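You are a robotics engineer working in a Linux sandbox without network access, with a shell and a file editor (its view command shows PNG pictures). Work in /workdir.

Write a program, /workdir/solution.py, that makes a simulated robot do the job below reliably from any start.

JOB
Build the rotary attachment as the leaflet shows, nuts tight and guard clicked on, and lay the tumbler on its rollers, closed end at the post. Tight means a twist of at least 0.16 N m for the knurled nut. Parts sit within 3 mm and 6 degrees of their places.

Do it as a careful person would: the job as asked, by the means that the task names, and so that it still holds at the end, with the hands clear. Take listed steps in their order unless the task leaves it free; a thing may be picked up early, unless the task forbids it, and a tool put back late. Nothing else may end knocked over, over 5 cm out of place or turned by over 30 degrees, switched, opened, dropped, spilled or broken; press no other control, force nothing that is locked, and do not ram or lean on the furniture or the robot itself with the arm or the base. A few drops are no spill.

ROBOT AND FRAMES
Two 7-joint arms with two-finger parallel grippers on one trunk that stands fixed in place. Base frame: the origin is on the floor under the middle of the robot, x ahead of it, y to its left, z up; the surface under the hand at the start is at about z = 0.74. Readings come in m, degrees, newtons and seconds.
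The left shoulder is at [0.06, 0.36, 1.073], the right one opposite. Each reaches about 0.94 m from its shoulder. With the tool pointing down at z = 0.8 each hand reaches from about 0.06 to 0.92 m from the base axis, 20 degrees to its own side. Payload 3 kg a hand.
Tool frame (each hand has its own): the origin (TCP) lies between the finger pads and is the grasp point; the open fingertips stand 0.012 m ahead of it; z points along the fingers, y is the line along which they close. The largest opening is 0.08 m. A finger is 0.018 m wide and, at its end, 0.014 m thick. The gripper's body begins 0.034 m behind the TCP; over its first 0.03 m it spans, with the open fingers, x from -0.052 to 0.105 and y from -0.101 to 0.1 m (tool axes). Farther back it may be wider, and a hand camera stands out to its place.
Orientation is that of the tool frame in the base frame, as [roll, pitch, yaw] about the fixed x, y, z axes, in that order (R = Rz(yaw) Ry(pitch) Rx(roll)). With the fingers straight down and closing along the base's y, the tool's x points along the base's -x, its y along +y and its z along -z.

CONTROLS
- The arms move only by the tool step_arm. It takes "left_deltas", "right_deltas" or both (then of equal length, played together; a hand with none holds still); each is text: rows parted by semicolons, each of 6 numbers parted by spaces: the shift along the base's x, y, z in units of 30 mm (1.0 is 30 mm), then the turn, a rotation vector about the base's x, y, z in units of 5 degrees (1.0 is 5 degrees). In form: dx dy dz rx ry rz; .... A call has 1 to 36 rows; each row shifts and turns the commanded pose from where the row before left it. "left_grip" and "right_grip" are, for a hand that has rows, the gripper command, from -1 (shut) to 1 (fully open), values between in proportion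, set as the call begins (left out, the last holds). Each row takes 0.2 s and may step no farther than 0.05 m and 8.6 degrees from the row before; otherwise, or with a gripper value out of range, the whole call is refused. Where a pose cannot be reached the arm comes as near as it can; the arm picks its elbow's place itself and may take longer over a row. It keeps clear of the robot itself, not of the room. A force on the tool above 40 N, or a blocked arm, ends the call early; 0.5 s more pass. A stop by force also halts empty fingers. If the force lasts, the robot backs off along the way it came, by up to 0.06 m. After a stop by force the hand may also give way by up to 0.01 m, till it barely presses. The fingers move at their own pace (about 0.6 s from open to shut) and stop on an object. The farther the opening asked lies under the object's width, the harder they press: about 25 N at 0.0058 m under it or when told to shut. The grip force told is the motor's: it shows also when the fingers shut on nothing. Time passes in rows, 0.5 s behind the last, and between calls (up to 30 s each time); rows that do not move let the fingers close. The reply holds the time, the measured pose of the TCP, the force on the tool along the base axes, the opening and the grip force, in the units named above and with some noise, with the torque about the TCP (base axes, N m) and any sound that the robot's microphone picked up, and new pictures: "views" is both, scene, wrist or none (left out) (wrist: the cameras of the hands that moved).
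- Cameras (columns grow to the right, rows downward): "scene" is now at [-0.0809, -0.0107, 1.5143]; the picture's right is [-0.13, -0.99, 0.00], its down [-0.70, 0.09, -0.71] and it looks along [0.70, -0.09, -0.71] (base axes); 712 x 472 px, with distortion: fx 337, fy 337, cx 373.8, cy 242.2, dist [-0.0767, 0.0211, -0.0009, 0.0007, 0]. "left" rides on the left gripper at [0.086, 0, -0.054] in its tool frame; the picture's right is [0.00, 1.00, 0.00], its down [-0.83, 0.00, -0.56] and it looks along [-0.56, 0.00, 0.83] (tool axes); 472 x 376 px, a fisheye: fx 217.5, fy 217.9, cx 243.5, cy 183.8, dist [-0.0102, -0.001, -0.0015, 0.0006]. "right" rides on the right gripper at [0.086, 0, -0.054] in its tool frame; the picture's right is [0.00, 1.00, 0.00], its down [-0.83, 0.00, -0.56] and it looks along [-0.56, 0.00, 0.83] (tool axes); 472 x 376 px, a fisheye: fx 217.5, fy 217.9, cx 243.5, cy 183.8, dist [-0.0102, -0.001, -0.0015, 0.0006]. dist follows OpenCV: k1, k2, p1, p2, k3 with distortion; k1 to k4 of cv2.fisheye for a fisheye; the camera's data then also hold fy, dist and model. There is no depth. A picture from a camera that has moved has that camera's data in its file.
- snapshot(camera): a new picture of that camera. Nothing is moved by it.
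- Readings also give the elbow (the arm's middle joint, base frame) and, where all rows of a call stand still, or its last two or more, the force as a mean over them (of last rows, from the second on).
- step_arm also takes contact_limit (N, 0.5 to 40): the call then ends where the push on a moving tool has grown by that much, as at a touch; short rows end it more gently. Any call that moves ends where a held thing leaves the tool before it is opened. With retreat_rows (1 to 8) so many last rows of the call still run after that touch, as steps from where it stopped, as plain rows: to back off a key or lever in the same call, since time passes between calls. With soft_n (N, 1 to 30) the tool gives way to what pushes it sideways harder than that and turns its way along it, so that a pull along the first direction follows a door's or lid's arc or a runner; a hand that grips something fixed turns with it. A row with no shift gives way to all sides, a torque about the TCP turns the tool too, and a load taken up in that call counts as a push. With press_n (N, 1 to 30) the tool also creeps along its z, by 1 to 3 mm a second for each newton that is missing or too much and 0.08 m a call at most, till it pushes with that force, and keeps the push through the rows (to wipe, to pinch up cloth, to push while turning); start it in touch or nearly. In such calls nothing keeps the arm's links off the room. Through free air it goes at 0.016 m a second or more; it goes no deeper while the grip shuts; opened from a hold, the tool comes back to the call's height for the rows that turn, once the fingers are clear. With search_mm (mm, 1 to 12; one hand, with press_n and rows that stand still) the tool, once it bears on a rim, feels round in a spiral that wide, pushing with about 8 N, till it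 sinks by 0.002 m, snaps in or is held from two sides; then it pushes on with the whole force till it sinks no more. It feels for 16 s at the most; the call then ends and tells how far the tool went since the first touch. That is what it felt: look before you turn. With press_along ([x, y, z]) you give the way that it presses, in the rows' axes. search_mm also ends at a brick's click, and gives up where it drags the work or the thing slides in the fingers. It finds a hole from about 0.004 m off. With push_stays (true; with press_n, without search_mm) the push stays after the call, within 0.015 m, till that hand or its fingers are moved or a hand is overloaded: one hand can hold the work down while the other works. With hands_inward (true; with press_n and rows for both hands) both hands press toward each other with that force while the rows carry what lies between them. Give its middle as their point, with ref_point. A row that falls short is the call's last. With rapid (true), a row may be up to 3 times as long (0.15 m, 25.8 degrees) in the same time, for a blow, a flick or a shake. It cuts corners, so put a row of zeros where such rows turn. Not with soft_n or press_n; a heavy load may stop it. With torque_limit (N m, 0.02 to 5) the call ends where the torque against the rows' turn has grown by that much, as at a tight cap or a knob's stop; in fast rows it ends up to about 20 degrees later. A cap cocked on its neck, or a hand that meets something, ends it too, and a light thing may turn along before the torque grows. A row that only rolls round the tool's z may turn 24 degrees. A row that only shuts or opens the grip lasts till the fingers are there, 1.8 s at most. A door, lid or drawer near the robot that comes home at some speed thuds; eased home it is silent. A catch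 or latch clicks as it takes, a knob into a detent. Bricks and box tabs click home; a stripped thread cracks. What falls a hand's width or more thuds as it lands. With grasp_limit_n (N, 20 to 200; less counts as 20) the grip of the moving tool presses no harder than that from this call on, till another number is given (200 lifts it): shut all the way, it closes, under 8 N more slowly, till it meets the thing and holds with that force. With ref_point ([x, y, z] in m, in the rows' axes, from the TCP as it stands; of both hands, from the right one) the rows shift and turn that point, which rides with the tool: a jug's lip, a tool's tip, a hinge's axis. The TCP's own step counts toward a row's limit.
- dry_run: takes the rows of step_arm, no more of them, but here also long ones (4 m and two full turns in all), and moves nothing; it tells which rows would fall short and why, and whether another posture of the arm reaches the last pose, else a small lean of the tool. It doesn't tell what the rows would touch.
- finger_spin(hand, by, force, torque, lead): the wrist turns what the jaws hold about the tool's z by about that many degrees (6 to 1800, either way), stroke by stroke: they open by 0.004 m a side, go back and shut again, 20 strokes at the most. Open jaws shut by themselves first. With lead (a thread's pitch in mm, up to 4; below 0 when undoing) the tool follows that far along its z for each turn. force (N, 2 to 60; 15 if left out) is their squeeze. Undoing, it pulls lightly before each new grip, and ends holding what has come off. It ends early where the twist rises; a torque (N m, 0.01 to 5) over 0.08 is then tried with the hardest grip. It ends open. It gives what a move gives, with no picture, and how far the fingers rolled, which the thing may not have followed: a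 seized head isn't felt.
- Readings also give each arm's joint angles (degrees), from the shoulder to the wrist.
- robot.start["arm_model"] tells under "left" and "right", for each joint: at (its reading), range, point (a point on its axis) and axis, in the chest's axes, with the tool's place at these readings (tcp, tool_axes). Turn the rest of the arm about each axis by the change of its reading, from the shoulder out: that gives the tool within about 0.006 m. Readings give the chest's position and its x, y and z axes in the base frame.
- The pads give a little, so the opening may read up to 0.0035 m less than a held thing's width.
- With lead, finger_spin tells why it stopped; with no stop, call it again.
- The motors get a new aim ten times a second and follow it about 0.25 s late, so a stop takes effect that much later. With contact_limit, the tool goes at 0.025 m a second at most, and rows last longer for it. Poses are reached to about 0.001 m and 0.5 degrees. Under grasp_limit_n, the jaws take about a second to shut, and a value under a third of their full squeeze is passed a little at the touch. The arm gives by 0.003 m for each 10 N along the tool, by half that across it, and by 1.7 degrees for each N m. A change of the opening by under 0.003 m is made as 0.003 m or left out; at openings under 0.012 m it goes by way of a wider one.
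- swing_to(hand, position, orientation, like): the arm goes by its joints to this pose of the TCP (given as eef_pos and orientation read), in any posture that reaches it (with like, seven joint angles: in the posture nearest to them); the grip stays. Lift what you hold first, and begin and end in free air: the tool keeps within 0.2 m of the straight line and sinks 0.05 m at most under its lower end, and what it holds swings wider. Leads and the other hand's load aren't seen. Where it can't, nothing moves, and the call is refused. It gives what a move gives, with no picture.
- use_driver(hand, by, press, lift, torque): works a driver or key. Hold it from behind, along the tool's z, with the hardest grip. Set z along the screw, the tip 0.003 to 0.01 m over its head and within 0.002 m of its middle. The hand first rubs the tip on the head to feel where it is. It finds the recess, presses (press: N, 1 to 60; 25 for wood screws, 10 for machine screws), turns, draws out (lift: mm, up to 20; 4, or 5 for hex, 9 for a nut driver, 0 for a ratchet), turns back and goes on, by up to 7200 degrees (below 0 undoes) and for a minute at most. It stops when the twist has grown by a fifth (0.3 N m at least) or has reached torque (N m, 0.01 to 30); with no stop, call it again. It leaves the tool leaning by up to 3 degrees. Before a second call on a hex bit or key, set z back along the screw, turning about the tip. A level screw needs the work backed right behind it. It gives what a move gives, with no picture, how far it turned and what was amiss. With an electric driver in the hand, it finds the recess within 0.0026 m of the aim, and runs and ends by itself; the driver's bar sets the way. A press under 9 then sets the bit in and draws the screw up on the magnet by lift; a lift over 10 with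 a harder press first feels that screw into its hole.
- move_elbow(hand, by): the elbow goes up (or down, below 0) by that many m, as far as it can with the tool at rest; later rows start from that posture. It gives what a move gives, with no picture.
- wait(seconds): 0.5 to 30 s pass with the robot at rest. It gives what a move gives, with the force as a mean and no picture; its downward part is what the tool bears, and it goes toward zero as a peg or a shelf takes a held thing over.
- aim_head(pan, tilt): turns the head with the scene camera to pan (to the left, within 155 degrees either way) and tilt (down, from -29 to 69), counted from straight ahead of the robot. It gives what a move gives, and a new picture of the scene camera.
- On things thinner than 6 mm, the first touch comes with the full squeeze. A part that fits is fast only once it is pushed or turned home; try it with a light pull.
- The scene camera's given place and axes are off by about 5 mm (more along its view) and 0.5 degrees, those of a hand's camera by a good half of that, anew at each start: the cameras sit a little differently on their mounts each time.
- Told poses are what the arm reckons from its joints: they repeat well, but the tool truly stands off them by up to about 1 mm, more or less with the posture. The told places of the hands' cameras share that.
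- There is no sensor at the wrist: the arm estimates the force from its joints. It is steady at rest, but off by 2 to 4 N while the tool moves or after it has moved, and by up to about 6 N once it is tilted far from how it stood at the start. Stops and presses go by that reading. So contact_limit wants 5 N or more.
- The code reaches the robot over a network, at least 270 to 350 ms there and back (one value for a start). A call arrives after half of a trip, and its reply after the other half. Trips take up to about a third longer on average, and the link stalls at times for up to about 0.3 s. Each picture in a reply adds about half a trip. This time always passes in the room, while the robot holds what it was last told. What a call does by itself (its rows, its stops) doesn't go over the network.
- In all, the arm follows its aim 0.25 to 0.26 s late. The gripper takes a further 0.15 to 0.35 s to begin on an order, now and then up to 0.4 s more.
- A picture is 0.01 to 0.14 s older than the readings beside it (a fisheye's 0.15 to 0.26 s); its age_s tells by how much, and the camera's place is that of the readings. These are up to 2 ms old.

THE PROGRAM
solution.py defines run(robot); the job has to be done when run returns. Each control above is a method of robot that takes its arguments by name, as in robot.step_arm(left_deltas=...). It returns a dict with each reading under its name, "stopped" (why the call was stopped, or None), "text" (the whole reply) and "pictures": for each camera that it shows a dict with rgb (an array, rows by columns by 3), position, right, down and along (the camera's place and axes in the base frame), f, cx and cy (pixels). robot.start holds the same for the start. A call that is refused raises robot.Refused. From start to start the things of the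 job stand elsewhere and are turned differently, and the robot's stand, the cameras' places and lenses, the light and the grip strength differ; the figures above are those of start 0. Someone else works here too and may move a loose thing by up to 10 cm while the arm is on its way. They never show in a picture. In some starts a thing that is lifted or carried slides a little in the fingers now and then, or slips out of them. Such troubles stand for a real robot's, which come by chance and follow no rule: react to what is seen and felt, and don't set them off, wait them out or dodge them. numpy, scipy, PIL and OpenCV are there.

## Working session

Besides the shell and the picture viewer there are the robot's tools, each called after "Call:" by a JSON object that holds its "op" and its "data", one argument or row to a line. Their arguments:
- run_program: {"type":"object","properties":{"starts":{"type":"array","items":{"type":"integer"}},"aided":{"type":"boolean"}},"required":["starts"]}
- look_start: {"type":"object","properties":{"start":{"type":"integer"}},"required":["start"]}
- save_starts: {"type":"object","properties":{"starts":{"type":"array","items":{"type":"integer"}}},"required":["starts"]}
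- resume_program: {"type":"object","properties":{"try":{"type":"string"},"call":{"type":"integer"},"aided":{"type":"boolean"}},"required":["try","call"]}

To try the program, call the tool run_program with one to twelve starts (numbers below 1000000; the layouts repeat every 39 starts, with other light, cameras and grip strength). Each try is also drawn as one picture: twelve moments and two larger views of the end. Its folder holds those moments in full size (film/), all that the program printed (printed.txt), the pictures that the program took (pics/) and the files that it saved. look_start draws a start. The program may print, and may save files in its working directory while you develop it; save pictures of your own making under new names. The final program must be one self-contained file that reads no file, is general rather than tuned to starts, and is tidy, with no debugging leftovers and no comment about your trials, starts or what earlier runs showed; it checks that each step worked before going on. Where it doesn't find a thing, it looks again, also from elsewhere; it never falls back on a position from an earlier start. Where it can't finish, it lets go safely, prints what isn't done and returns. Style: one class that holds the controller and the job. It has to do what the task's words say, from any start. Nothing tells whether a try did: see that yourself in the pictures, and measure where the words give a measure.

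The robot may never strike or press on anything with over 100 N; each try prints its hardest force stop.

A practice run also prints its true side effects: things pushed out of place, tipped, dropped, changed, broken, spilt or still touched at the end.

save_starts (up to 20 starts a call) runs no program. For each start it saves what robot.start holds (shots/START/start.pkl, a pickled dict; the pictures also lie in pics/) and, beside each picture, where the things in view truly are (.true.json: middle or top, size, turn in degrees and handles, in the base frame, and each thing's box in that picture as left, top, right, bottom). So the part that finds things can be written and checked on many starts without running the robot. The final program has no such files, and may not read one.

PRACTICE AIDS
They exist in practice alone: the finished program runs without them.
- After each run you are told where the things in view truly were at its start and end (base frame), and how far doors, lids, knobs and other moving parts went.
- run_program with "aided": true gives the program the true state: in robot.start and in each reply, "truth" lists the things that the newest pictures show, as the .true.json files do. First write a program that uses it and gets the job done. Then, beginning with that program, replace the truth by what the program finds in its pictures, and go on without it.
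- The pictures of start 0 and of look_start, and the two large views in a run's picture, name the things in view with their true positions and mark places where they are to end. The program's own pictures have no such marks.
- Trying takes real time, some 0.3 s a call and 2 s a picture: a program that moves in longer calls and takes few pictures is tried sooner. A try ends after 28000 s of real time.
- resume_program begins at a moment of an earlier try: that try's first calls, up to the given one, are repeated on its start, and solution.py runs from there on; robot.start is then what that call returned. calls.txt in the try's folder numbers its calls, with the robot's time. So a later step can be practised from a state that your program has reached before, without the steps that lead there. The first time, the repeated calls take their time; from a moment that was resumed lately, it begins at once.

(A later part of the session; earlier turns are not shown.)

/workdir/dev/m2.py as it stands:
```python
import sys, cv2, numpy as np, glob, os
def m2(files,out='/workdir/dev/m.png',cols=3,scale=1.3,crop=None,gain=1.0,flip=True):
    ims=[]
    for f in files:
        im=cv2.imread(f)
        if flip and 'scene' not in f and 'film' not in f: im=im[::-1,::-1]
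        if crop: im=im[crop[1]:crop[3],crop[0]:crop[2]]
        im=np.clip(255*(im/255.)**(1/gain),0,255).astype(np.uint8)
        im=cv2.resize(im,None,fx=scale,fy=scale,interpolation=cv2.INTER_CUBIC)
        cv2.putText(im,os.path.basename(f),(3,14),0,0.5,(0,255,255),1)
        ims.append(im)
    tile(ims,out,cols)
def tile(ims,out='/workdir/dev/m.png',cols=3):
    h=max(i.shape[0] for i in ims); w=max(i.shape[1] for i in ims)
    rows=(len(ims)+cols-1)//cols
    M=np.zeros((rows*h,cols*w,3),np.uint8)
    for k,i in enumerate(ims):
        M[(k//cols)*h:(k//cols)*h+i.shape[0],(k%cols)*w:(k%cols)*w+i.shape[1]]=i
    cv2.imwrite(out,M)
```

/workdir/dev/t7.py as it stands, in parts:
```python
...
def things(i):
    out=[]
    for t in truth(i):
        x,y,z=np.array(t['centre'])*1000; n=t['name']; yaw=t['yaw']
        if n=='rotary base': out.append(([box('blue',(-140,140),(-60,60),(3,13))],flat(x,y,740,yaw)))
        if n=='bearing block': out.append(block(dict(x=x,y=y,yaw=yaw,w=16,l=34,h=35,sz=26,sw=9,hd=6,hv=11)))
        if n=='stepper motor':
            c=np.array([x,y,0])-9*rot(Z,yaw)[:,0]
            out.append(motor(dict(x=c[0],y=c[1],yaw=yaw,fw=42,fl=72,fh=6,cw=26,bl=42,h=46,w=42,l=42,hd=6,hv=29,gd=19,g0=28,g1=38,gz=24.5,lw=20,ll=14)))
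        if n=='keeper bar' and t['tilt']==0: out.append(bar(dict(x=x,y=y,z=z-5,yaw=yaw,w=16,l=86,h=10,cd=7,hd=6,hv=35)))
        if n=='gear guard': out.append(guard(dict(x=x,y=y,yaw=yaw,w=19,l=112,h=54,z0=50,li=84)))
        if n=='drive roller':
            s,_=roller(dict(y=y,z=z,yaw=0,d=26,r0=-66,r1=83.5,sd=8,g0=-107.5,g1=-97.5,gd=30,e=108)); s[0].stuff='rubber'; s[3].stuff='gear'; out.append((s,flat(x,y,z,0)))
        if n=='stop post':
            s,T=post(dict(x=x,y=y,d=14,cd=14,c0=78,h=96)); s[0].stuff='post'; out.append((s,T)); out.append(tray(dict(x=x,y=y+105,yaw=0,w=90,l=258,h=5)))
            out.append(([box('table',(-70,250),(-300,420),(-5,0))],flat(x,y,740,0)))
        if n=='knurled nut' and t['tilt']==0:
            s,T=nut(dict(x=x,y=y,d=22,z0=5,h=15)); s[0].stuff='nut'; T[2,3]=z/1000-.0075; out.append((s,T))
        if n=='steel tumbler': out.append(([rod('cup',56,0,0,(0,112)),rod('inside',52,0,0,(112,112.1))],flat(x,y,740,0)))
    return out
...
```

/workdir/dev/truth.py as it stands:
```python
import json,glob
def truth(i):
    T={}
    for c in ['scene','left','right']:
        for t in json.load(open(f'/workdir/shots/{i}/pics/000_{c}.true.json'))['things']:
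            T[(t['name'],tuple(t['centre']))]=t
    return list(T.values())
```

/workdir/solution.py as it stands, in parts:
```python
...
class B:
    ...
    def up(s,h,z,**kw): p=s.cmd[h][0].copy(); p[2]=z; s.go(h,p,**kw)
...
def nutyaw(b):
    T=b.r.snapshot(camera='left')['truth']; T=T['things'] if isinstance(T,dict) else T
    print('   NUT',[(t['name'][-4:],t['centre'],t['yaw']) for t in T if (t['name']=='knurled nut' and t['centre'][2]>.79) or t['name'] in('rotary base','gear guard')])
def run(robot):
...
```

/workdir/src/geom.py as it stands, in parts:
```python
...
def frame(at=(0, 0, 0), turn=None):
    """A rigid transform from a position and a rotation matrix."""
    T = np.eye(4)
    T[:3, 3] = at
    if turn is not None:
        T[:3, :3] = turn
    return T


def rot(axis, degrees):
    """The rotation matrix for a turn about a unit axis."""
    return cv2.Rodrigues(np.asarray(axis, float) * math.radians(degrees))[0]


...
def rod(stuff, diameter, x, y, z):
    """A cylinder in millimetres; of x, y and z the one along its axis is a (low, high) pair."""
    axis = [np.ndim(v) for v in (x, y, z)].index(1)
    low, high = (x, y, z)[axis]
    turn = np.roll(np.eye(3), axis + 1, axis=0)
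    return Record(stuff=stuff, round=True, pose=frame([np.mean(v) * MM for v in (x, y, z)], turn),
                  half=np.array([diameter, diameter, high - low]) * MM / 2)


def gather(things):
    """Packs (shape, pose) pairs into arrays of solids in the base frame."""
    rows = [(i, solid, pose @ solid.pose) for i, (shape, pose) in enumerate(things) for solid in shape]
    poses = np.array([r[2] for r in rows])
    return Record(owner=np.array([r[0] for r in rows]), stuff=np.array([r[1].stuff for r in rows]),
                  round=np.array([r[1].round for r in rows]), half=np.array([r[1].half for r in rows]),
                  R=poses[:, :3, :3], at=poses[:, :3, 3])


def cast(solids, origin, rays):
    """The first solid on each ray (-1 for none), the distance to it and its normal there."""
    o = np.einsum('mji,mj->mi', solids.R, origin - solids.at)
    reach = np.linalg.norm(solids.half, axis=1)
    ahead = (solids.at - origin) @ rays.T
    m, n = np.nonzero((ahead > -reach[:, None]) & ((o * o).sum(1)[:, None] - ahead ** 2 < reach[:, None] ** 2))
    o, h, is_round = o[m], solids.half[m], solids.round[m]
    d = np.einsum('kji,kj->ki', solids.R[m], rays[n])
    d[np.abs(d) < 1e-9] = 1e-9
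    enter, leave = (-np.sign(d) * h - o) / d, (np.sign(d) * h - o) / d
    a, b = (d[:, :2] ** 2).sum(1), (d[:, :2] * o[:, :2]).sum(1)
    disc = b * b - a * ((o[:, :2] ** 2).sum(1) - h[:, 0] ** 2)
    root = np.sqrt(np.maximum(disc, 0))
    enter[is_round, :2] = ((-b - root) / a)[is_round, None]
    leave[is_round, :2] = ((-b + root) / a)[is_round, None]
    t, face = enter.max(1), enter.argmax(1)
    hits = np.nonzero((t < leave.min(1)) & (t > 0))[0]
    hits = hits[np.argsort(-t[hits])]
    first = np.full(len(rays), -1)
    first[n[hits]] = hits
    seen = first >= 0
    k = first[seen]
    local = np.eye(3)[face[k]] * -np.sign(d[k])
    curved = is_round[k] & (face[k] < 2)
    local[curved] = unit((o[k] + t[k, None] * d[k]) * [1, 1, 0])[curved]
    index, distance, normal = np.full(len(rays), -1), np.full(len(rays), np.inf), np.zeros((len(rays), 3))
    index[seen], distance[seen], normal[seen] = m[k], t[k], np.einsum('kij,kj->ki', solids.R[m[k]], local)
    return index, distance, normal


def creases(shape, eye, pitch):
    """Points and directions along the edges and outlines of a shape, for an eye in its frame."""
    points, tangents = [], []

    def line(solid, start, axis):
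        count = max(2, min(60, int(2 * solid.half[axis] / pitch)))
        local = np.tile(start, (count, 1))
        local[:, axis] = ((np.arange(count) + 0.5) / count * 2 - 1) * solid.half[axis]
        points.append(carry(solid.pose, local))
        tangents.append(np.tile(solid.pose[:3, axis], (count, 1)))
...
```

```bash
cd /workdir && mkdir -p parts && cat > parts/a_geom.py <<'EOF'
"""Builds the rotary attachment in the leaflet's order and lays the tumbler on its rollers.

Every part has a model made of boxes and rods. The hand cameras find the parts by colour and fit the
models to the edges in the pictures; the same models give a height map against which grasps, paths
and hand-overs are planned. Each part is looked at before it is taken, in the hand above its pins,
and again when it is seated.
"""
import itertools
import math
from functools import lru_cache
from types import SimpleNamespace as Record

import cv2
import numpy as np
from scipy.spatial.transform import Rotation

MM = 0.001
X, Y, Z = np.eye(3)
TABLE = 0.74
HANDS = {'left': 1, 'right': -1}


# ---------------------------------------------------------------------------------------- geometry

def frame(at=(0, 0, 0), turn=None):
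    """A rigid transform from a position and a rotation matrix."""
    T = np.eye(4)
    T[:3, 3] = at
    if turn is not None:
        T[:3, :3] = turn
    return T


def rot(axis, degrees):
    """The rotation matrix for a turn about a unit axis."""
    return cv2.Rodrigues(np.asarray(axis, float) * math.radians(degrees))[0]


def rotvec(turn):
    return Rotation.from_matrix(turn).as_rotvec()


def swing(start, end):
    """The smallest rotation that takes one unit vector to another."""
    axis = np.cross(start, end)
    if np.linalg.norm(axis) < 1e-9:
        axis = np.cross(start, np.roll(start, 1) + [0.1, 0.2, 0.3])
    return rot(unit(axis), angle(start, end))


def angle(a, b):
    return math.degrees(math.acos(np.clip(np.dot(a, b), -1, 1)))


def unit(v):
    v = np.asarray(v, float)
    return v / (np.linalg.norm(v, axis=-1, keepdims=True) + 1e-12)


def inverse(T):
    return frame(-T[:3, :3].T @ T[:3, 3], T[:3, :3].T)


def carry(T, points):
    return np.asarray(points, float) @ T[:3, :3].T + T[:3, 3]


def shifted(T, shift):
    return frame(T[:3, 3] + shift, T[:3, :3])


def turned(T, turn, pivot):
    """A pose rotated about a point."""
    return frame(pivot + turn @ (T[:3, 3] - pivot), turn @ T[:3, :3])


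def box(stuff, x, y, z):
    """A box from its bounds in millimetres."""
    bounds = np.sort(np.array([x, y, z], float)) * MM
    return Record(stuff=stuff, round=False, pose=frame(bounds.mean(1)), half=(bounds[:, 1] - bounds[:, 0]) / 2)


def rod(stuff, diameter, x, y, z):
    """A cylinder in millimetres; of x, y and z the one along its axis is a (low, high) pair."""
    axis = [np.ndim(v) for v in (x, y, z)].index(1)
    low, high = (x, y, z)[axis]
    turn = np.roll(np.eye(3), axis + 1, axis=0)
    return Record(stuff=stuff, round=True, pose=frame([np.mean(v) * MM for v in (x, y, z)], turn),
                  half=np.array([diameter, diameter, high - low]) * MM / 2)


def moved(solid, T):
    return Record(stuff=solid.stuff, round=solid.round, pose=T @ solid.pose, half=solid.half)


def gather(placed):
    """Packs (shape, pose) pairs into arrays of solids in the base frame."""
    rows = [(i, solid, pose @ solid.pose) for i, (shape, pose) in enumerate(placed) for solid in shape]
    poses = np.array([r[2] for r in rows])
    return Record(owner=np.array([r[0] for r in rows]), stuff=np.array([r[1].stuff for r in rows]),
                  round=np.array([r[1].round for r in rows]), half=np.array([r[1].half for r in rows]),
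                  R=poses[:, :3, :3], at=poses[:, :3, 3])


def cast(solids, origin, rays):
    """The first solid on each ray (-1 for none), the distance to it and its normal there."""
    o = np.einsum('mji,mj->mi', solids.R, origin - solids.at)
    reach = np.linalg.norm(solids.half, axis=1)[:, None]
    ahead = (solids.at - origin) @ rays.T
    m, n = np.nonzero((ahead > -reach) & ((o * o).sum(1)[:, None] - ahead ** 2 < reach ** 2))
    o, h, is_round = o[m], solids.half[m], solids.round[m]
    d = np.einsum('kji,kj->ki', solids.R[m], rays[n])
    d[np.abs(d) < 1e-9] = 1e-9
    enter, leave = (-np.sign(d) * h - o) / d, (np.sign(d) * h - o) / d
    a, b = (d[:, :2] ** 2).sum(1), (d[:, :2] * o[:, :2]).sum(1)
    root = np.sqrt(np.maximum(b * b - a * ((o[:, :2] ** 2).sum(1) - h[:, 0] ** 2), 0))
    enter[is_round, :2] = ((-b - root) / a)[is_round, None]
    leave[is_round, :2] = ((-b + root) / a)[is_round, None]
    t, face = enter.max(1), enter.argmax(1)
    hits = np.nonzero((t < leave.min(1)) & (t > 0))[0]
    hits = hits[np.argsort(-t[hits])]
    first = np.full(len(rays), -1)
    first[n[hits]] = hits
    seen = first >= 0
    k = first[seen]
    local = np.eye(3)[face[k]] * -np.sign(d[k])
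    curved = is_round[k] & (face[k] < 2)
    local[curved] = unit((o[k] + t[k, None] * d[k]) * [1, 1, 0])[curved]
    index, distance, normal = np.full(len(rays), -1), np.full(len(rays), 9.0), np.zeros((len(rays), 3))
    index[seen], distance[seen], normal[seen] = m[k], t[k], np.einsum('kij,kj->ki', solids.R[m[k]], local)
    return index, distance, normal


def from_above(shape, pose, xs, ys):
    """The height (-1 where there is none) and the stuff of a shape over a grid."""
    eye = pose[:3, 3] + 100 * Z
    grid = np.stack(np.meshgrid(xs, ys, [pose[2, 3]], indexing='ij'), -1).reshape(-1, 3)
    solids = gather([(shape, pose)])
    rays = unit(grid - eye)
    index, distance, _ = cast(solids, eye, rays)
    height = np.where(index >= 0, eye[2] + distance * rays[:, 2], -1)
    stuff = np.where(index >= 0, solids.stuff[index], '')
    return height.reshape(len(xs), -1).astype(np.float32), stuff.reshape(len(xs), -1)


def gap(shape, points):
    """The signed distance of points from a shape."""
    least = np.full(points.shape[:-1], np.inf)
    for solid in shape:
        local = carry(inverse(solid.pose), points)
        q = np.abs(local) - solid.half
        if solid.round:
            q = np.stack([np.hypot(local[..., 0], local[..., 1]) - solid.half[0], q[..., 2]], -1)
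        least = np.minimum(least, np.linalg.norm(np.maximum(q, 0), axis=-1) + np.minimum(q.max(-1), 0))
    return least


def skin(shape, pitch):
    """Points spread over the surfaces of a shape."""
    points = []
    for solid in shape:
        axes = [np.linspace(-1, 1, int(2 * h / pitch) + 2) for h in solid.half]
        grid = np.stack(np.meshgrid(*axes), -1).reshape(-1, 3)
        grid = grid[np.abs(grid).max(1) == 1]
        if solid.round:
            grid[:, :2] = unit(grid[:, :2]) * np.abs(grid[:, :2]).max(1, keepdims=True)
        points.append(carry(solid.pose, grid * solid.half))
    return np.vstack(points)


def creases(shape, eye, pitch):
    """Points and directions along the edges and outlines of a shape, for an eye in its frame."""
    points, tangents = [], []
    for solid in shape:
        radius, _, height = solid.half
        if solid.round:
            angles = np.linspace(0, 2 * np.pi, int(np.clip(2 * np.pi * radius / pitch, 6, 80)), endpoint=False)
            ring = np.stack([np.cos(angles), np.sin(angles), 0 * angles], 1)
            for end in (height, -height) if height > 0.3 * MM else (0,):
                points.append(carry(solid.pose, ring * radius + end * Z))
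                tangents.append(ring[:, [1, 0, 2]] * [-1, 1, 0] @ solid.pose[:3, :3].T)
            ex, ey, _ = (eye - solid.pose[:3, 3]) @ solid.pose[:3, :3]
            spread = math.acos(min(1, radius / (math.hypot(ex, ey) + 1e-9)))
            sides = [math.atan2(ey, ex) + side * spread for side in (1, -1)]
            lines = [(2, radius * np.array([[math.cos(a), math.sin(a), 0] for a in sides]))]
        else:
            corners = np.array([[0, 1, 1], [0, 1, -1], [0, -1, 1], [0, -1, -1]])
            lines = [(axis, np.roll(corners, axis, 1) * solid.half) for axis in range(3)]
        for axis, starts in lines:
            if solid.half[axis] > 0.3 * MM:
                count = int(np.clip(2 * solid.half[axis] / pitch, 2, 60))
                local = np.repeat(starts[:, None], count, 1)
                local[..., axis] = ((np.arange(count) + 0.5) / count * 2 - 1) * solid.half[axis]
                points.append(carry(solid.pose, local.reshape(-1, 3)))
                tangents.append(np.tile(solid.pose[:3, axis], (len(points[-1]), 1)))
    return np.vstack(points), np.vstack(tangents)


EOF
cat > parts/b_parts.py <<'EOF'
# ------------------------------------------------------------------------------------------- parts

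SIDES = (1, -1)
PLATE_TOP = 14
ROWS = (-54.5, 118.5)
LYING = rot(Y, 90)


def kind_of(name, stuff, shape, rests=(Z,), halves=False, pinches=(), seats=(), sign=None, loose=False):
    """A kind of thing.

    stuff: the colour it is found by; rests: the own axes that can point up; halves: whether half a
    turn about its z leaves it the same; pinches: (point in mm, closing axis, width in mm, cost);
    seats: its places in the plate's frame; sign: the shape to scan for, if not the whole;
    loose: whether it often lies askew.
    """
    is_round = all(solid.round for solid in shape)
    points = skin(shape, 4 * MM)
    turns = range(0, 360, 15) if is_round else (0, 180) if halves else (0,)
    return Record(name=name, stuff=stuff, shape=shape, rests=rests, round=is_round, pinches=pinches,
                  turns=np.array([frame(turn=rot(Z, a)) for a in turns]), seats=seats, sign=sign or shape,
                  loose=loose, skin=points, middle=(points.min(0) + points.max(0)) / 2,
                  radius=np.linalg.norm(np.ptp(points, axis=0)) / 2)


def seat(u, v, height, turn=None):
    return frame(np.array([u, v, PLATE_TOP + height]) * MM, turn)


def pins(diameter, us, vs, top):
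    return [rod('steel', diameter, u, v, (13, top)) for u in us for v in vs]


BASE = kind_of('base', 'blue', [box('blue', (-140, 140), (-60, 60), (3, 13.3))]
               + pins(4.5, [-113.5], (29, -29), 27) + pins(4, [-80], (50, -50), 24) + pins(5.5, [90.5], [0], 36)
               + pins(4.5, ROWS, (35, -35), 58) + pins(4, ROWS, (13, -13), 25) + pins(5.5, ROWS, [0], 73))
TRAY = kind_of('tray', 'white', [box('white', (-45, 45), (-129, 129), (0, 5))]
               + [box('white', (22 * s, 31 * s), (20, 122), (5, 13)) for s in SIDES]
               + [rod('steel', 4, 0, y, (5, 12)) for y in (0, -55)],
               sign=[box('white', (-45, 45), (-129, 129), (0, 5))])
LEAFLET = kind_of('leaflet', 'white', [moved(box('white', (0, 1), (-211, 211), (0, 297)), frame(2 * MM * Z, rot(Y, 30)))],
                  sign=[box('white', (0, 16), (-211, 211), (0, 4))])
CRADLE = kind_of('cradle', 'white', [box('white', (-50, 68), (-29, 29), (0, 4))]
                 + [box('white', x, (-29, 29), (4, 10)) for x in ((-42, -30), (48, 60))]
                 + [box('white', x, (13.5 * s, 20 * s), (10, 25)) for x in ((-42, -30), (48, 60)) for s in SIDES])
BLOCK = kind_of('bearing block', 'brass', [box('brass', (-8, 8), (-17, 17), (0, 26))]
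                + [box('brass', (-8, 8), (4.6 * s, 17 * s), (26, 35)) for s in SIDES]
                + [rod('dark', 6, 0, 11 * s, z) for s in SIDES for z in ((35, 35.1), (-0.1, 0))],
                rests=(Z, X, Y, -Z), halves=True,
                pinches=[((0, 0, 25), X, 16, 0), ((0, 0, 17), X, 16, 0.6), ((0, 0, 20), Y, 34, 1)],
                seats=[seat(u, v, 0) for u in ROWS for v in (24, -24)])
MOTOR = kind_of('motor', 'black', [box('steel', (-21, 21), (-36, 36), (0, 6)), box('black', (-13, 13), (-21, 21), (6, 46)),
                                   box('white', (-10.3, 10.3), (-7.1, 7.1), (46, 46.1)),
                                   rod('steel', 5, (21, 28), 0, 24.5), rod('white', 19, (28, 38), 0, 24.5)]
                + [box('steel', (13 * s, 21 * s), (-21, 21), (6, 46)) for s in SIDES]
                + [rod('dark', 6.6, 0, 29 * s, (6, 6.1)) for s in SIDES],
                rests=(Z, X, -Z), pinches=[((0, 0, 32), Y, 42, 0), ((0, 0, 43), X, 42, 1)], seats=[seat(-113.5, 0, 0)])
ROLLER = kind_of('roller', 'black', [rod('black', 26, 0, 0, (-66, 83.5)), rod('white', 30, 0, 0, (-107.5, -97.5)),
                                     rod('steel', 8, 0, 0, (-97.5, -66)), rod('steel', 8, 0, 0, (83.5, 108))],
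                 rests=(X,), pinches=[((0, 0, 8 + d), Y, 26, abs(d) / 40) for d in (0, -20, 20, -55, 60)],
                 seats=[seat(23.5, v, 30, LYING) for v in (24, -24)])
BAR = kind_of('keeper bar', 'red', [box('red', (-8, 8), (-43, 43), (0, 10))]
              + [rod('dark', d, 0, y, (10, 10.1)) for d, y in ((7, 0), (6, 35), (6, -35))],
              rests=(Z, X), halves=True, loose=True,
              pinches=[((0, y, 8), X, 16, abs(y) / 25) for y in (0, 14, -14, 30, -30)], seats=[seat(u, 0, 35) for u in ROWS])
NUT = kind_of('knurled nut', 'black', [rod('black', 22.3, 0, 0, (5, 15)), rod('steel', 12, 0, 0, (0, 5)),
                                       rod('dark', 6, 0, 0, (15, 15.1)), rod('dark', 6, 0, 0, (-0.1, 0))],
              rests=(Z, X, -Z), loose=True, pinches=[((0, 0, 11), Y, 22, 0)], seats=[seat(u, 0, 45) for u in ROWS])
GUARD = kind_of('gear guard', 'yellow', [box('yellow', (-9.5, 9.5), (-56, 56), (50, 54))]
                + [box('yellow', (-9.5, 9.5), (42 * s, 56 * s), (0, 50)) for s in SIDES],
                rests=(Z, X, -Z), halves=True,
                pinches=[((0, y, 53), X, 19, abs(y) / 60) for y in (0, 33, -33)]
                + [((0, 49 * s, 50), X, 19, 0.4) for s in SIDES] + [((0, 49 * s, 25), Y, 14, 2) for s in SIDES],
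                seats=[seat(-80, 0, 0)])
POST = kind_of('stop post', 'green', [rod('white', 14, 0, 0, (0, 78)), rod('green', 14, 0, 0, (78, 96))],
               rests=(Z, X), pinches=[((0, 0, 84), Y, 14, 0), ((0, 0, 62), Y, 14, 0.5)], seats=[seat(90.5, 0, 0)])
TUMBLER = kind_of('tumbler', 'black', [rod('mirror', 56, 0, 0, (0, 112)), rod('black', 53, 0, 0, (112, 112.1))],
                  rests=(Z, X), pinches=[((0, 0, z), Y, 56, (z - 56) / 40) for z in (56, 75, 85, 92, 99)],
                  seats=[seat(82.5, 0, 63.2, LYING.T)])
ORDER = (BLOCK, MOTOR, ROLLER, BAR, NUT, GUARD, POST, TUMBLER)

HAND_BODY = [box('hand', (-21, 21), (-103, 103), (-100, -34)), box('hand', (20, 105), (-13, 13), (-85, -40)),
             box('hand', (-52, -20), (-25, 25), (-85, -38)), rod('hand', 96, 0, 0, (-260, -100))]


def fingers(opening, grow=0):
    """Both fingers in the tool frame at an opening (m), thickened by some millimetres."""
    inner = opening / MM / 2
    pieces = ((9, 0, 14.5, -6, 12), (9.5, 4, 21, -14, -5), (10.5, 3, 28, -34, -14))
    return [box('hand', (-w - grow, w + grow), (s * (inner + near), s * (inner + far + grow)), (back - grow, tip + grow))
            for w, near, far, back, tip in pieces for s in SIDES]


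def resting(kind, up, yaw, at):
    """The pose of a thing that stands over a point with the given own axis up."""
    turn = rot(Z, yaw) @ swing(up, Z)
    centre = turn @ kind.middle
    return frame(np.asarray(at) - [centre[0], centre[1], (kind.skin @ turn[2]).min()], turn)


def middle(thing):
    return carry(thing.pose, thing.kind.middle)


def mismatch(kind, a, b):
    """The distance (m) and the angle (degrees) between two poses of a thing, symmetry allowed for."""
    distance = np.linalg.norm(carry(a, kind.middle) - carry(b, kind.middle))
    if kind.round:
        return distance, angle(a[:3, 2], b[:3, 2])
    return distance, math.degrees(min(np.linalg.norm(rotvec((a @ turn)[:3, :3] @ b[:3, :3].T)) for turn in kind.turns))


EOF
cat > parts/c_vision.py <<'EOF'
# ------------------------------------------------------------------------------------------ vision

# Mean and spread of log(red / green), log(blue / green) and log brightness, against the hand's grey.
COLOURS = {
    'blue': ((-0.30, 0.54, -0.25), (0.14, 0.20, 0.7)), 'brass': ((0.29, -0.36, -0.3), (0.12, 0.17, 0.7)),
    'red': ((1.0, 0.06, -0.2), (0.45, 0.16, 0.7)), 'yellow': ((0.16, -1.0, 0.0), (0.14, 0.42, 0.7)),
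    'green': ((-0.72, -0.40, -0.35), (0.32, 0.22, 0.7)), 'black': ((0.02, 0.01, -1.3), (0.14, 0.14, 0.7)),
    'dark': ((0.2, -0.1, -1.6), (0.7, 0.5, 0.7)), 'white': ((0.005, -0.04, 0.55), (0.06, 0.065, 0.6)),
    'steel': ((-0.02, 0.03, 0.15), (0.08, 0.14, 0.6)), 'mirror': ((-0.07, 0.07, -0.15), (0.1, 0.12, 0.45)),
    'table': ((-0.11, 0.085, 0.3), (0.06, 0.065, 0.7)), 'bench': ((-0.34, -0.15, 0.2), (0.1, 0.08, 0.7)),
}
STUFFS = list(COLOURS)
RESTING = (20 * MM, 20 * MM, 0.6 * MM, 0.01, 0.01, 0.4)
ASKEW = (20 * MM, 20 * MM, 4 * MM, 0.3, 0.3, 0.4)
MOUNTING = (4 * MM, 4 * MM, 5 * MM, 0.008, 0.008, 0.008)
CONVINCING = 0.5


def lens_of(picture):
    return Record(f=np.array([picture['f'], picture['fy']]), centre=np.array([picture['cx'], picture['cy']]),
                  k=np.array(picture['dist'], float))


def bend(lens, off_axis):
    """The fisheye's ratio of the radius in the picture to the angle from its axis."""
    a2, k = np.minimum(off_axis * off_axis, 2.5), lens.k
    return 1 + a2 * (k[0] + a2 * (k[1] + a2 * (k[2] + a2 * k[3])))


def eye_of(view):
    return view.told @ view.camera.error


def project(view, points):
    eye = eye_of(view)
    q = (points - eye[:3, 3]) @ eye[:3, :3]
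    r = np.hypot(q[..., 0], q[..., 1]) + 1e-12
    off_axis = np.arctan2(r, q[..., 2])
    return q[..., :2] * (off_axis * bend(view.lens, off_axis) / r)[..., None] * view.lens.f + view.lens.centre


def rays_of(view, pixels):
    flat = (pixels - view.lens.centre) / view.lens.f
    radius = np.linalg.norm(flat, axis=-1, keepdims=True) + 1e-12
    off_axis = radius
    for _ in range(3):
        off_axis = radius / bend(view.lens, off_axis)
    return np.concatenate([flat / radius * np.sin(off_axis), np.cos(off_axis)], -1) @ eye_of(view)[:3, :3].T


def sample(image, pixels):
    """Bilinear values of an image at pixel positions of any shape; zero outside it."""
    flat = np.asarray(pixels, np.float32).reshape(-1, 2)
    size = len(flat)
    flat = np.concatenate([flat, np.zeros((256 - size % 256, 2), np.float32)]).reshape(-1, 256, 2)
    values = cv2.remap(image, flat, None, cv2.INTER_LINEAR, borderMode=cv2.BORDER_CONSTANT)
    return values.reshape((-1,) + image.shape[2:])[:size].reshape(np.shape(pixels)[:-1] + image.shape[2:])


def view_of(picture, camera, tool, opening):
    """A hand camera's picture made ready for use. Its lowest rows show the hand, which gives the grey."""
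    rgb = np.asarray(picture['rgb'], np.float32)
    height, width = rgb.shape[:2]
    lens = lens_of(picture)
    grey = np.median(rgb[-30:-5, width // 3:2 * width // 3].reshape(-1, 3), 0)
    even = cv2.GaussianBlur(rgb / np.maximum(grey, 5), (0, 0), 0.7)
    logs = np.log(even + 0.1)
    tone = np.stack([logs[..., 0] - logs[..., 1], logs[..., 2] - logs[..., 1], np.log(even.mean(2) + 0.1)])
    inside = cv2.erode((cv2.medianBlur(rgb.max(2), 5) > 0.08 * grey.mean()).astype(np.uint8), np.ones((3, 3)))
    field = np.zeros((height, width), np.uint8)
    cv2.fillConvexPoly(field, cv2.convexHull(cv2.findNonZero(inside)), 1)
    field = cv2.erode(field, np.ones((11, 11)), borderValue=0)
    field[int(lens.centre[1] + 0.60 * lens.f[1]):] = 0
    u, _, v = np.linalg.svd(np.array([picture['right'], picture['down'], picture['along']], float).T)
    return Record(lens=lens, camera=camera, told=frame(picture['position'], u @ v), tool=tool, opening=opening,
                  shade=np.sqrt(even), tone=tone, field=field.astype(np.float32), likeness={})


def likeness(view, stuff):
    """How much each pixel looks like a stuff, from 0 to 1."""
    if stuff not in view.likeness:
        mean, spread = (np.array(v, np.float32)[:, None, None] for v in COLOURS[stuff])
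        far = (((view.tone - mean) / spread) ** 2).sum(0)
        view.likeness[stuff] = 1 / (1 + (far / 1.8) ** 3)
    return view.likeness[stuff]


def covered(view, placed, margin):
    """The pixels that (shape, pose) pairs cover, widened by some pixels."""
    mask = np.zeros(view.field.shape, np.uint8)
    for shape, pose in placed:
        for solid in shape:
            pixels = project(view, carry(pose, skin([solid], max(solid.half.max() / 4, 3 * MM))))
            pixels = pixels[np.linalg.norm(pixels - view.lens.centre, axis=1) < 1.6 * view.lens.f[0]]
            if len(pixels) > 2:
                cv2.fillConvexPoly(mask, cv2.convexHull(np.round(pixels).astype(np.int32)), 1)
    return cv2.dilate(mask, np.ones((2 * margin + 1,) * 2)).astype(np.float32)


def open_field(view):
    """The pixels that show the room and not the hand."""
    return view.field * (1 - covered(view, [(fingers(view.opening, 2), view.tool)], 3))


def outline(view, thing, others):
    """The edges of a thing that a view should show: points, pixels, normals and the stuff on both sides."""
    eye, pose = eye_of(view)[:3, 3], thing.pose
    pixel = np.linalg.norm(middle(thing) - eye) / view.lens.f[0]
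    points, tangents = creases(thing.kind.shape, carry(inverse(pose), eye), 2.2 * pixel)
    points, tangents = carry(pose, points), tangents @ pose[:3, :3].T
    pixels = project(view, points)
    keep = sample(view.field, pixels) > 0.99
    if keep.sum() < 8:
        return None
    points, tangents, pixels = points[keep], tangents[keep], pixels[keep]
    normals = unit(project(view, points + 1e-4 * tangents) - pixels)[:, ::-1] * [-1, 1]
    placed = [(thing.kind.shape, pose), (fingers(view.opening, 1.5), view.tool)]
    solids = gather(placed + [(other.kind.shape, other.pose) for other in others if other is not thing])
    index, distance, face = cast(solids, eye, rays_of(view, np.vstack([pixels - 0.1 * normals, pixels + 0.1 * normals])))
    stuff = np.where(index >= 0, solids.stuff[index], 'table').reshape(2, -1)
    owner = np.where(index >= 0, solids.owner[index], -1).reshape(2, -1)
    distance, face = distance.reshape(2, -1), face.reshape(2, -1, 3)
    near = distance.argmin(0), np.arange(len(points))
    keep = (np.abs(distance[near] - np.linalg.norm(points - eye, axis=1)) < 1.5 * MM) & (owner == 0).any(0)
    keep &= (stuff[0] != stuff[1]) | ((face[0] * face[1]).sum(1) < 0.7) | (np.ptp(distance, axis=0) > 3 * MM)
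    keep &= (owner[near] != 1) & ~((stuff == 'hand').any(0) & (stuff == 'black').any(0))
    if keep.sum() < 8:
        return None
    stuff[stuff == 'hand'] = 'black'
    return Record(points=points[keep], pixels=pixels[keep], normals=normals[keep], stuff=stuff[:, keep],
                  own=(owner == 0)[:, keep])


def edge_offsets(view, edges, span):
    """How far along its normal each expected edge lies in the picture, and how well it fits there."""
    steps = np.arange(-math.ceil(span) - 2, math.ceil(span) + 2.1, 0.5)
    lines = edges.pixels[:, None] + steps[:, None] * edges.normals[:, None]
    shade = sample(view.shade, lines)
    slope = np.linalg.norm(shade[:, 5:-3] - shade[:, 3:-5], axis=2)
    drop = np.zeros((2,) + slope.shape, np.float32)
    inner = np.zeros_like(drop)
    for stuff in np.unique(edges.stuff):
        like = sample(likeness(view, stuff), lines)
        for side, (here, there) in enumerate(((like[:, :-8], like[:, 8:]), (like[:, 8:], like[:, :-8]))):
            rows = edges.stuff[side] == stuff
            drop[side, rows], inner[side, rows] = (here - there)[rows], here[rows]
    border = edges.stuff[0] != edges.stuff[1]
    own = (inner * edges.own[..., None]).max(0)
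    colour = np.where(border[:, None], (0.3 + 0.7 * np.clip(1.5 * drop.max(0), 0, 1)) * (0.3 + 0.7 * own), 0.6 * inner.min(0))
    steps = steps[4:-4]
    crest = (slope >= np.roll(slope, 1, 1)) & (slope >= np.roll(slope, -1, 1))
    crest[:, [0, -1]] = False
    merit = crest * colour * slope / (slope + 0.025)
    best = (merit * (0.4 + slope) * np.exp(-0.5 * (steps / span) ** 2)).argmax(1).clip(1, len(steps) - 2)
    rows = np.arange(len(best))
    a, b, c = (slope[rows, best + i] for i in (-1, 0, 1))
    return steps[best] + 0.25 * np.clip((a - c) / np.minimum(a - 2 * b + c, -1e-6), -1, 1), merit[rows, best]


def fit(things, views, others, spreads, spans=(6, 4, 2.5, 1.5), axes=np.eye(3), cameras=()):
    """Moves things, and the given cameras on their mounts, until the models' edges lie on the pictures'.

    Each thing is held to its first pose by six spreads (shifts and turns along the given axes).
    Afterwards it has a quality from 0 to 1 and the number of edge points that were in view.
    """
    size = 6 * (len(things) + len(cameras))
    stiffness = 1 / np.concatenate(list(spreads) + [MOUNTING] * len(cameras)) ** 2
    drift = np.zeros(size)
    for slot, camera in enumerate(cameras, len(things)):
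        drift[6 * slot:6 * slot + 6] = np.r_[camera.error[:3, 3], rotvec(camera.error[:3, :3])]
    for span in spans:
        tables, offsets, merits, owners = [], [], [], []
        for (slot, thing), view in itertools.product(enumerate(things), views):
            edges = outline(view, thing, others)
            if edges is None:
                continue
            offset, merit = edge_offsets(view, edges, span)
            nudged = project(view, edges.points + 1e-5 * np.eye(3)[:, None]) - edges.pixels
            pull = (nudged * edges.normals).sum(2).T / 1e-5
            table = np.zeros((len(offset), size))
            table[:, 6 * slot:6 * slot + 6] = np.hstack([pull @ axes, np.cross(edges.points - middle(thing), pull) @ axes])
            for column, camera in enumerate(cameras, len(things)):
                if camera is view.camera:
                    eye = eye_of(view)
                    lever = np.cross(edges.points - eye[:3, 3], pull)
                    table[:, 6 * column:6 * column + 6] = -np.hstack([pull @ eye[:3, :3], lever @ eye[:3, :3]])
            tables.append(table)
            offsets.append(offset)
            merits.append(merit)
            owners.append(np.full(len(offset), slot))
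        if not tables:
            for thing in things:
                thing.quality, thing.support = 0, 0
            return
        table, offset, merit, owner = (np.concatenate(v) for v in (tables, offsets, merits, owners))
        step = np.zeros(size)
        for width in (span, span / 2, span / 3):
            weight = merit / (1 + ((offset - table @ step) / width) ** 2) / max(1, span / 2) ** 2
            normal = table.T @ (table * weight[:, None]) + np.diag(stiffness)
            step = np.linalg.solve(normal, table.T @ (weight * offset) - stiffness * drift)
        drift += step
        for slot, thing in enumerate(things):
            shift, turn = step[6 * slot:6 * slot + 3], step[6 * slot + 3:6 * slot + 6]
            thing.pose = shifted(turned(thing.pose, cv2.Rodrigues(axes @ turn)[0], middle(thing)), axes @ shift)
            mine = owner == slot
            closeness = np.exp(-0.5 * ((offset - table @ step)[mine] / 0.9) ** 2)
            thing.support = int(mine.sum())
            thing.quality = float((np.minimum(1, merit[mine] / 0.4) * closeness).sum() / (thing.support + 8))
        for slot, camera in enumerate(cameras, len(things)):
            camera.error = camera.error @ frame(step[6 * slot:6 * slot + 3], cv2.Rodrigues(step[6 * slot + 3:6 * slot + 6])[0])


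def scan(kind, up, views, known, area, floor, count):
    """Likely poses, best first, of a thing that rests with the given axis up inside an area ((x0, x1), (y0, y1))."""
    cell = 2 * MM if kind.radius < 0.1 else 3 * MM
    model = resting(kind, up, 0, (0, 0, 0)) if kind.sign is kind.shape else np.eye(4)
    half = int((kind.radius if kind.radius < 0.2 else 0.22) / cell) + 5
    ticks = np.arange(-half, half + 1) * cell
    heights, stuffs = from_above(kind.sign, model, ticks, ticks)
    stuff = kind.stuff if (stuffs == kind.stuff).any() else stuffs[half, half]
    core = (stuffs == stuff).astype(np.float32)
    rim = cv2.dilate(core, cv2.getStructuringElement(cv2.MORPH_ELLIPSE, (7, 7))) - core
    pattern = core / core.sum() - 0.6 * rim / rim.sum()
    level = floor + np.median(heights[core > 0]) - 2 * MM
    grid = np.stack(np.meshgrid(np.arange(*area[0], cell), np.arange(*area[1], cell), [level], indexing='ij'), -1)[:, :, 0]
    votes, weights = np.full(grid.shape[:2], 0.0), np.full(grid.shape[:2], 0.05)
    for view in views:
        taken = covered(view, [(t.kind.shape, t.pose) for t in known if middle(t)[2] > TABLE + 0.01 and t.kind is not BASE], 1)
        pixels = project(view, grid)
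        weight = sample(open_field(view) * (1 - taken), pixels) * (0.25 / np.linalg.norm(grid - view.told[:3, 3], axis=2)) ** 2
        votes += weight * sample(likeness(view, stuff), pixels)
        weights += weight
    evidence = ((votes / weights) ** 2).astype(np.float32)
    steps = 1 if kind.round and abs(up[2]) > 0.5 else int(np.clip(kind.radius / (1.2 * MM), 16, 90))
    best, yaws = np.full(evidence.shape, -1, np.float32), np.zeros(evidence.shape)
    for yaw in np.arange(steps) * 360 / steps:
        kernel = cv2.warpAffine(pattern, cv2.getRotationMatrix2D((half, half), yaw, 1), pattern.shape)
        score = cv2.filter2D(evidence, -1, kernel, borderType=cv2.BORDER_CONSTANT)
        yaws[score > best] = yaw
        best = np.maximum(best, score)
    found = []
    while len(found) < count and best.max() > 0.1:
        i, j = np.unravel_index(best.argmax(), best.shape)
        found.append((float(best[i, j]), frame((*grid[i, j, :2], floor), rot(Z, yaws[i, j])) @ model))
        cv2.circle(best, (int(j), int(i)), int(max(0.014, 0.25 * kind.radius) / cell), -1, -1)
    return found


EOF
cat > build.sh <<'EOF'
#!/bin/sh
cd /workdir && cat parts/[a-z]_*.py > dev/sol.py && if [ "$1" = "go" ]; then cp dev/sol.py solution.py; fi
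EOF
chmod +x build.sh && ./build.sh
cat > dev/off.py <<'EOF'
import sys,json,glob,os,time,re; sys.path.insert(0,'/workdir/dev')
from sol import *
from m2 import tile
from truth import truth
np.set_printoptions(precision=2,suppress=True,linewidth=200)
MOUNT=frame((0.086,0,-0.054),np.array([[0,1,0],[-0.8267,0,-0.5626],[-0.5626,0,0.8267]]).T)
def cams(): return {h:Record(error=np.eye(4)) for h in HANDS}
def picture(path):
    c=json.load(open(path.replace('.png','.json'))); c['rgb']=cv2.imread(path)[:,:,::-1]; return c
def load(path,C,opening=0.08):
    c=picture(path); v=view_of(c,C[path.split('_')[-1][:-4]],None,opening); v.tool=v.told@inverse(MOUNT); v.rgb=c['rgb']; v.name=os.path.basename(path); return v
def draw(v,things,scale=2,crop=None,hand=False,others=None):
    im=cv2.resize((255*(v.rgb[:,:,::-1]/255)**0.8).astype(np.uint8),None,fx=scale,fy=scale,interpolation=cv2.INTER_CUBIC)
    pts=[]
    for t in things:
        e=outline(v,t,things if others is None else others)
        if e is None: continue
        pts.append(e.pixels)
        for p in (e.pixels+0.5)*scale-0.5: cv2.circle(im,(int(round(p[0])),int(round(p[1]))),1 if scale>3 else 0,(0,255,0),-1)
    if hand:
        m=cv2.resize(open_field(v),None,fx=scale,fy=scale); im[cv2.Canny((m*255).astype(np.uint8),50,100)>0]=(0,0,255)
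    if crop is not None and pts:
        P=np.vstack(pts[:1]); lo=np.maximum((P.min(0)-crop)*scale,0).astype(int); hi=((P.max(0)+crop)*scale).astype(int); im=im[lo[1]:hi[1],lo[0]:hi[0]]
    im=im[::-1,::-1].copy(); cv2.putText(im,v.name,(3,12),0,0.4,(0,255,255),1); return im
NAMES={'rotary base':BASE,'bearing block':BLOCK,'stepper motor':MOTOR,'drive roller':ROLLER,'keeper bar':BAR,'knurled nut':NUT,'gear guard':GUARD,'stop post':POST,'steel tumbler':TUMBLER}
def true_things(i):
    out=[]
    for t in truth(i%39):
        k=NAMES.get(t['name'])
        if k is None: continue
        R=rot(Z,t['yaw'])
        if k is ROLLER: R=LYING
        elif t['tilt']: R=R@rot(X,t['tilt'])
        out.append(Record(kind=k,pose=frame(np.array(t['centre'])-R@k.middle+[0,0,0.0005*(k in(BLOCK,NUT))+0.002*(k is BASE)],R),tilt=t['tilt']))
    return out
def say(t):
    R=t.pose[:3,:3]; return '%-13s %s yaw %6.1f tilt %5.1f q %.2f n %d'%(t.kind.name,np.round(middle(t)*1000,1),math.degrees(math.atan2(R[1,0],R[0,0])),angle(R[:,2],Z),getattr(t,'quality',-1),getattr(t,'support',-1))
EOF
cat > dev/u1.py <<'EOF'
from off import *
AREA=((0.42,1.02),(-0.5,0.55))
for i in (1,2,3,6,7,37):
    C=cams(); V=[load(f,C) for f in sorted(glob.glob('/workdir/runs/009_start%d/pics/00[0-5]*t.png'%i))]
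    t0=time.time(); c=scan(BASE,Z,V,[],AREA,TABLE,2); print(i,'scan %.2f'%(time.time()-t0),[(round(s,2),p[:2,3]) for s,p in c])
    T=[Record(kind=BASE,pose=c[0][1]@frame(turn=rot(Z,a))) for a in (0,180)]
    for t in T: fit([t],V,[],[RESTING],spans=(12,8,5)); 
    for t in T:
        for h in C: C[h].error=np.eye(4)
        fit([t],V,[],[RESTING],spans=(8,6,4,2.5,1.5),cameras=list(C.values())); print('  ',say(t),[np.r_[c.error[:3,3],rotvec(c.error[:3,:3])]*1000 for c in C.values()])
    print('  ',say(true_things(i)[0]),'%.2f'%(time.time()-t0))
EOF
cd dev && python u1.py
```

```text
1 scan 0.37 [(0.77, array([0.8 , 0.16])), (0.62, array([0.8, 0.2]))]
   base          [799.5 159.2 775.7] yaw  -87.7 tilt   0.4 q 0.64 n 4972 [array([ 3.61, -2.03, -3.61, -5.05,  0.81, -5.55]), array([ 0.8 , -0.15,  0.79, -3.53, -4.98,  6.54])]
   base          [800.1 159.6 775.3] yaw   92.4 tilt   0.8 q 0.42 n 4936 [array([ 3.34, -3.22, -3.18, -7.2 ,  1.92, -6.83]), array([-0.04, -0.46,  1.43, -4.37, -2.4 ,  6.56])]
   base          [798. 160. 778.] yaw  -88.0 tilt   0.0 q -1.00 n -1 1.19
2 scan 0.34 [(0.75, array([0.8 , 0.06])), (0.61, array([0.81, 0.09]))]
   base          [801.   54.5 777.3] yaw  -96.2 tilt   0.2 q 0.61 n 5017 [array([ -2.35,  -3.31,  -0.55,  -1.91,   2.37, -11.69]), array([-3.02, -3.53,  0.43, -5.19,  7.89,  3.77])]
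   base          [801.3  54.5 776.1] yaw   83.9 tilt   0.5 q 0.38 n 5045 [array([ -3.05,  -4.98,   0.24,  -3.83,   4.01, -13.14]), array([-2.9 , -4.67,  0.54, -5.72,  7.34,  4.18])]
   base          [801.  54. 778.] yaw  -96.0 tilt   0.0 q -1.00 n -1 1.12
3 scan 0.36 [(0.74, array([0.8 , 0.02])), (0.6, array([0.8 , 0.06]))]
   base          [799.2  18.7 778.4] yaw  -87.5 tilt   0.3 q 0.66 n 5072 [array([ 3.26, -2.22,  3.36, -8.57,  5.41, -3.53]), array([-0.33, -0.47, -2.4 , -3.33,  5.11,  0.26])]
   base          [799.6  19.  777.6] yaw   92.4 tilt   0.8 q 0.42 n 5129 [array([  3.2 ,  -3.88,   4.45, -11.27,   4.89,  -4.07]), array([-0.14, -0.76, -1.9 , -2.66,  5.19,  0.75])]
   base          [800.  17. 778.] yaw  -88.0 tilt   0.0 q -1.00 n -1 1.19
6 scan 0.36 [(0.72, array([0.8 , 0.15])), (0.62, array([0.8 , 0.19]))]
   base          [801.7 154.6 776.7] yaw  -85.1 tilt   0.3 q 0.62 n 4902 [array([ 3.2 ,  3.1 ,  1.53, -0.13,  2.18, -3.38]), array([-0.3 ,  0.43,  2.2 , -1.98,  4.64, -2.4 ])]
   base          [802.1 154.5 776.5] yaw   94.9 tilt   0.9 q 0.40 n 4963 [array([ 2.08,  2.94,  1.19, -0.25,  4.66, -3.01]), array([-1.31, -0.4 ,  2.69, -3.17,  7.28, -1.26])]
   base          [801. 154. 778.] yaw  -85.0 tilt   0.0 q -1.00 n -1 1.21
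7 scan 0.33 [(0.7, array([0.8 , 0.11])), (0.61, array([0.8 , 0.15]))]
   base          [802.4 106.9 774.8] yaw  -85.6 tilt   0.2 q 0.64 n 5059 [array([-1.07, -0.82, -0.26, -3.18, -1.69,  2.04]), array([ 0.15, -1.68,  2.91, -2.67,  1.26,  2.11])]
   base          [802.8 107.3 774.8] yaw   94.4 tilt   0.7 q 0.41 n 5082 [array([-1.02, -1.67, -0.18, -5.15, -1.47,  1.14]), array([ 0.06, -1.11,  2.89, -1.47,  2.06,  1.87])]
   base          [802. 107. 778.] yaw  -85.0 tilt   0.0 q -1.00 n -1 1.18
37 scan 0.37 [(0.69, array([0.85, 0.07])), (0.59, array([0.85, 0.11]))]
   base          [849.3  65.7 777.4] yaw  -93.2 tilt   0.2 q 0.65 n 5083 [array([ 0.72,  0.34, -0.24, -2.78,  1.55, -2.91]), array([-0.99, -0.99,  1.88,  2.18,  5.54, -2.99])]
   base          [849.5  65.9 777.3] yaw   86.8 tilt   0.4 q 0.43 n 5051 [array([ 0.75, -0.32,  0.03, -3.94,  1.36, -2.99]), array([-0.84, -1.08,  2.45,  2.29,  5.29, -2.57])]
   base          [848.  64. 778.] yaw  -94.0 tilt   0.0 q -1.00 n -1 1.19
```

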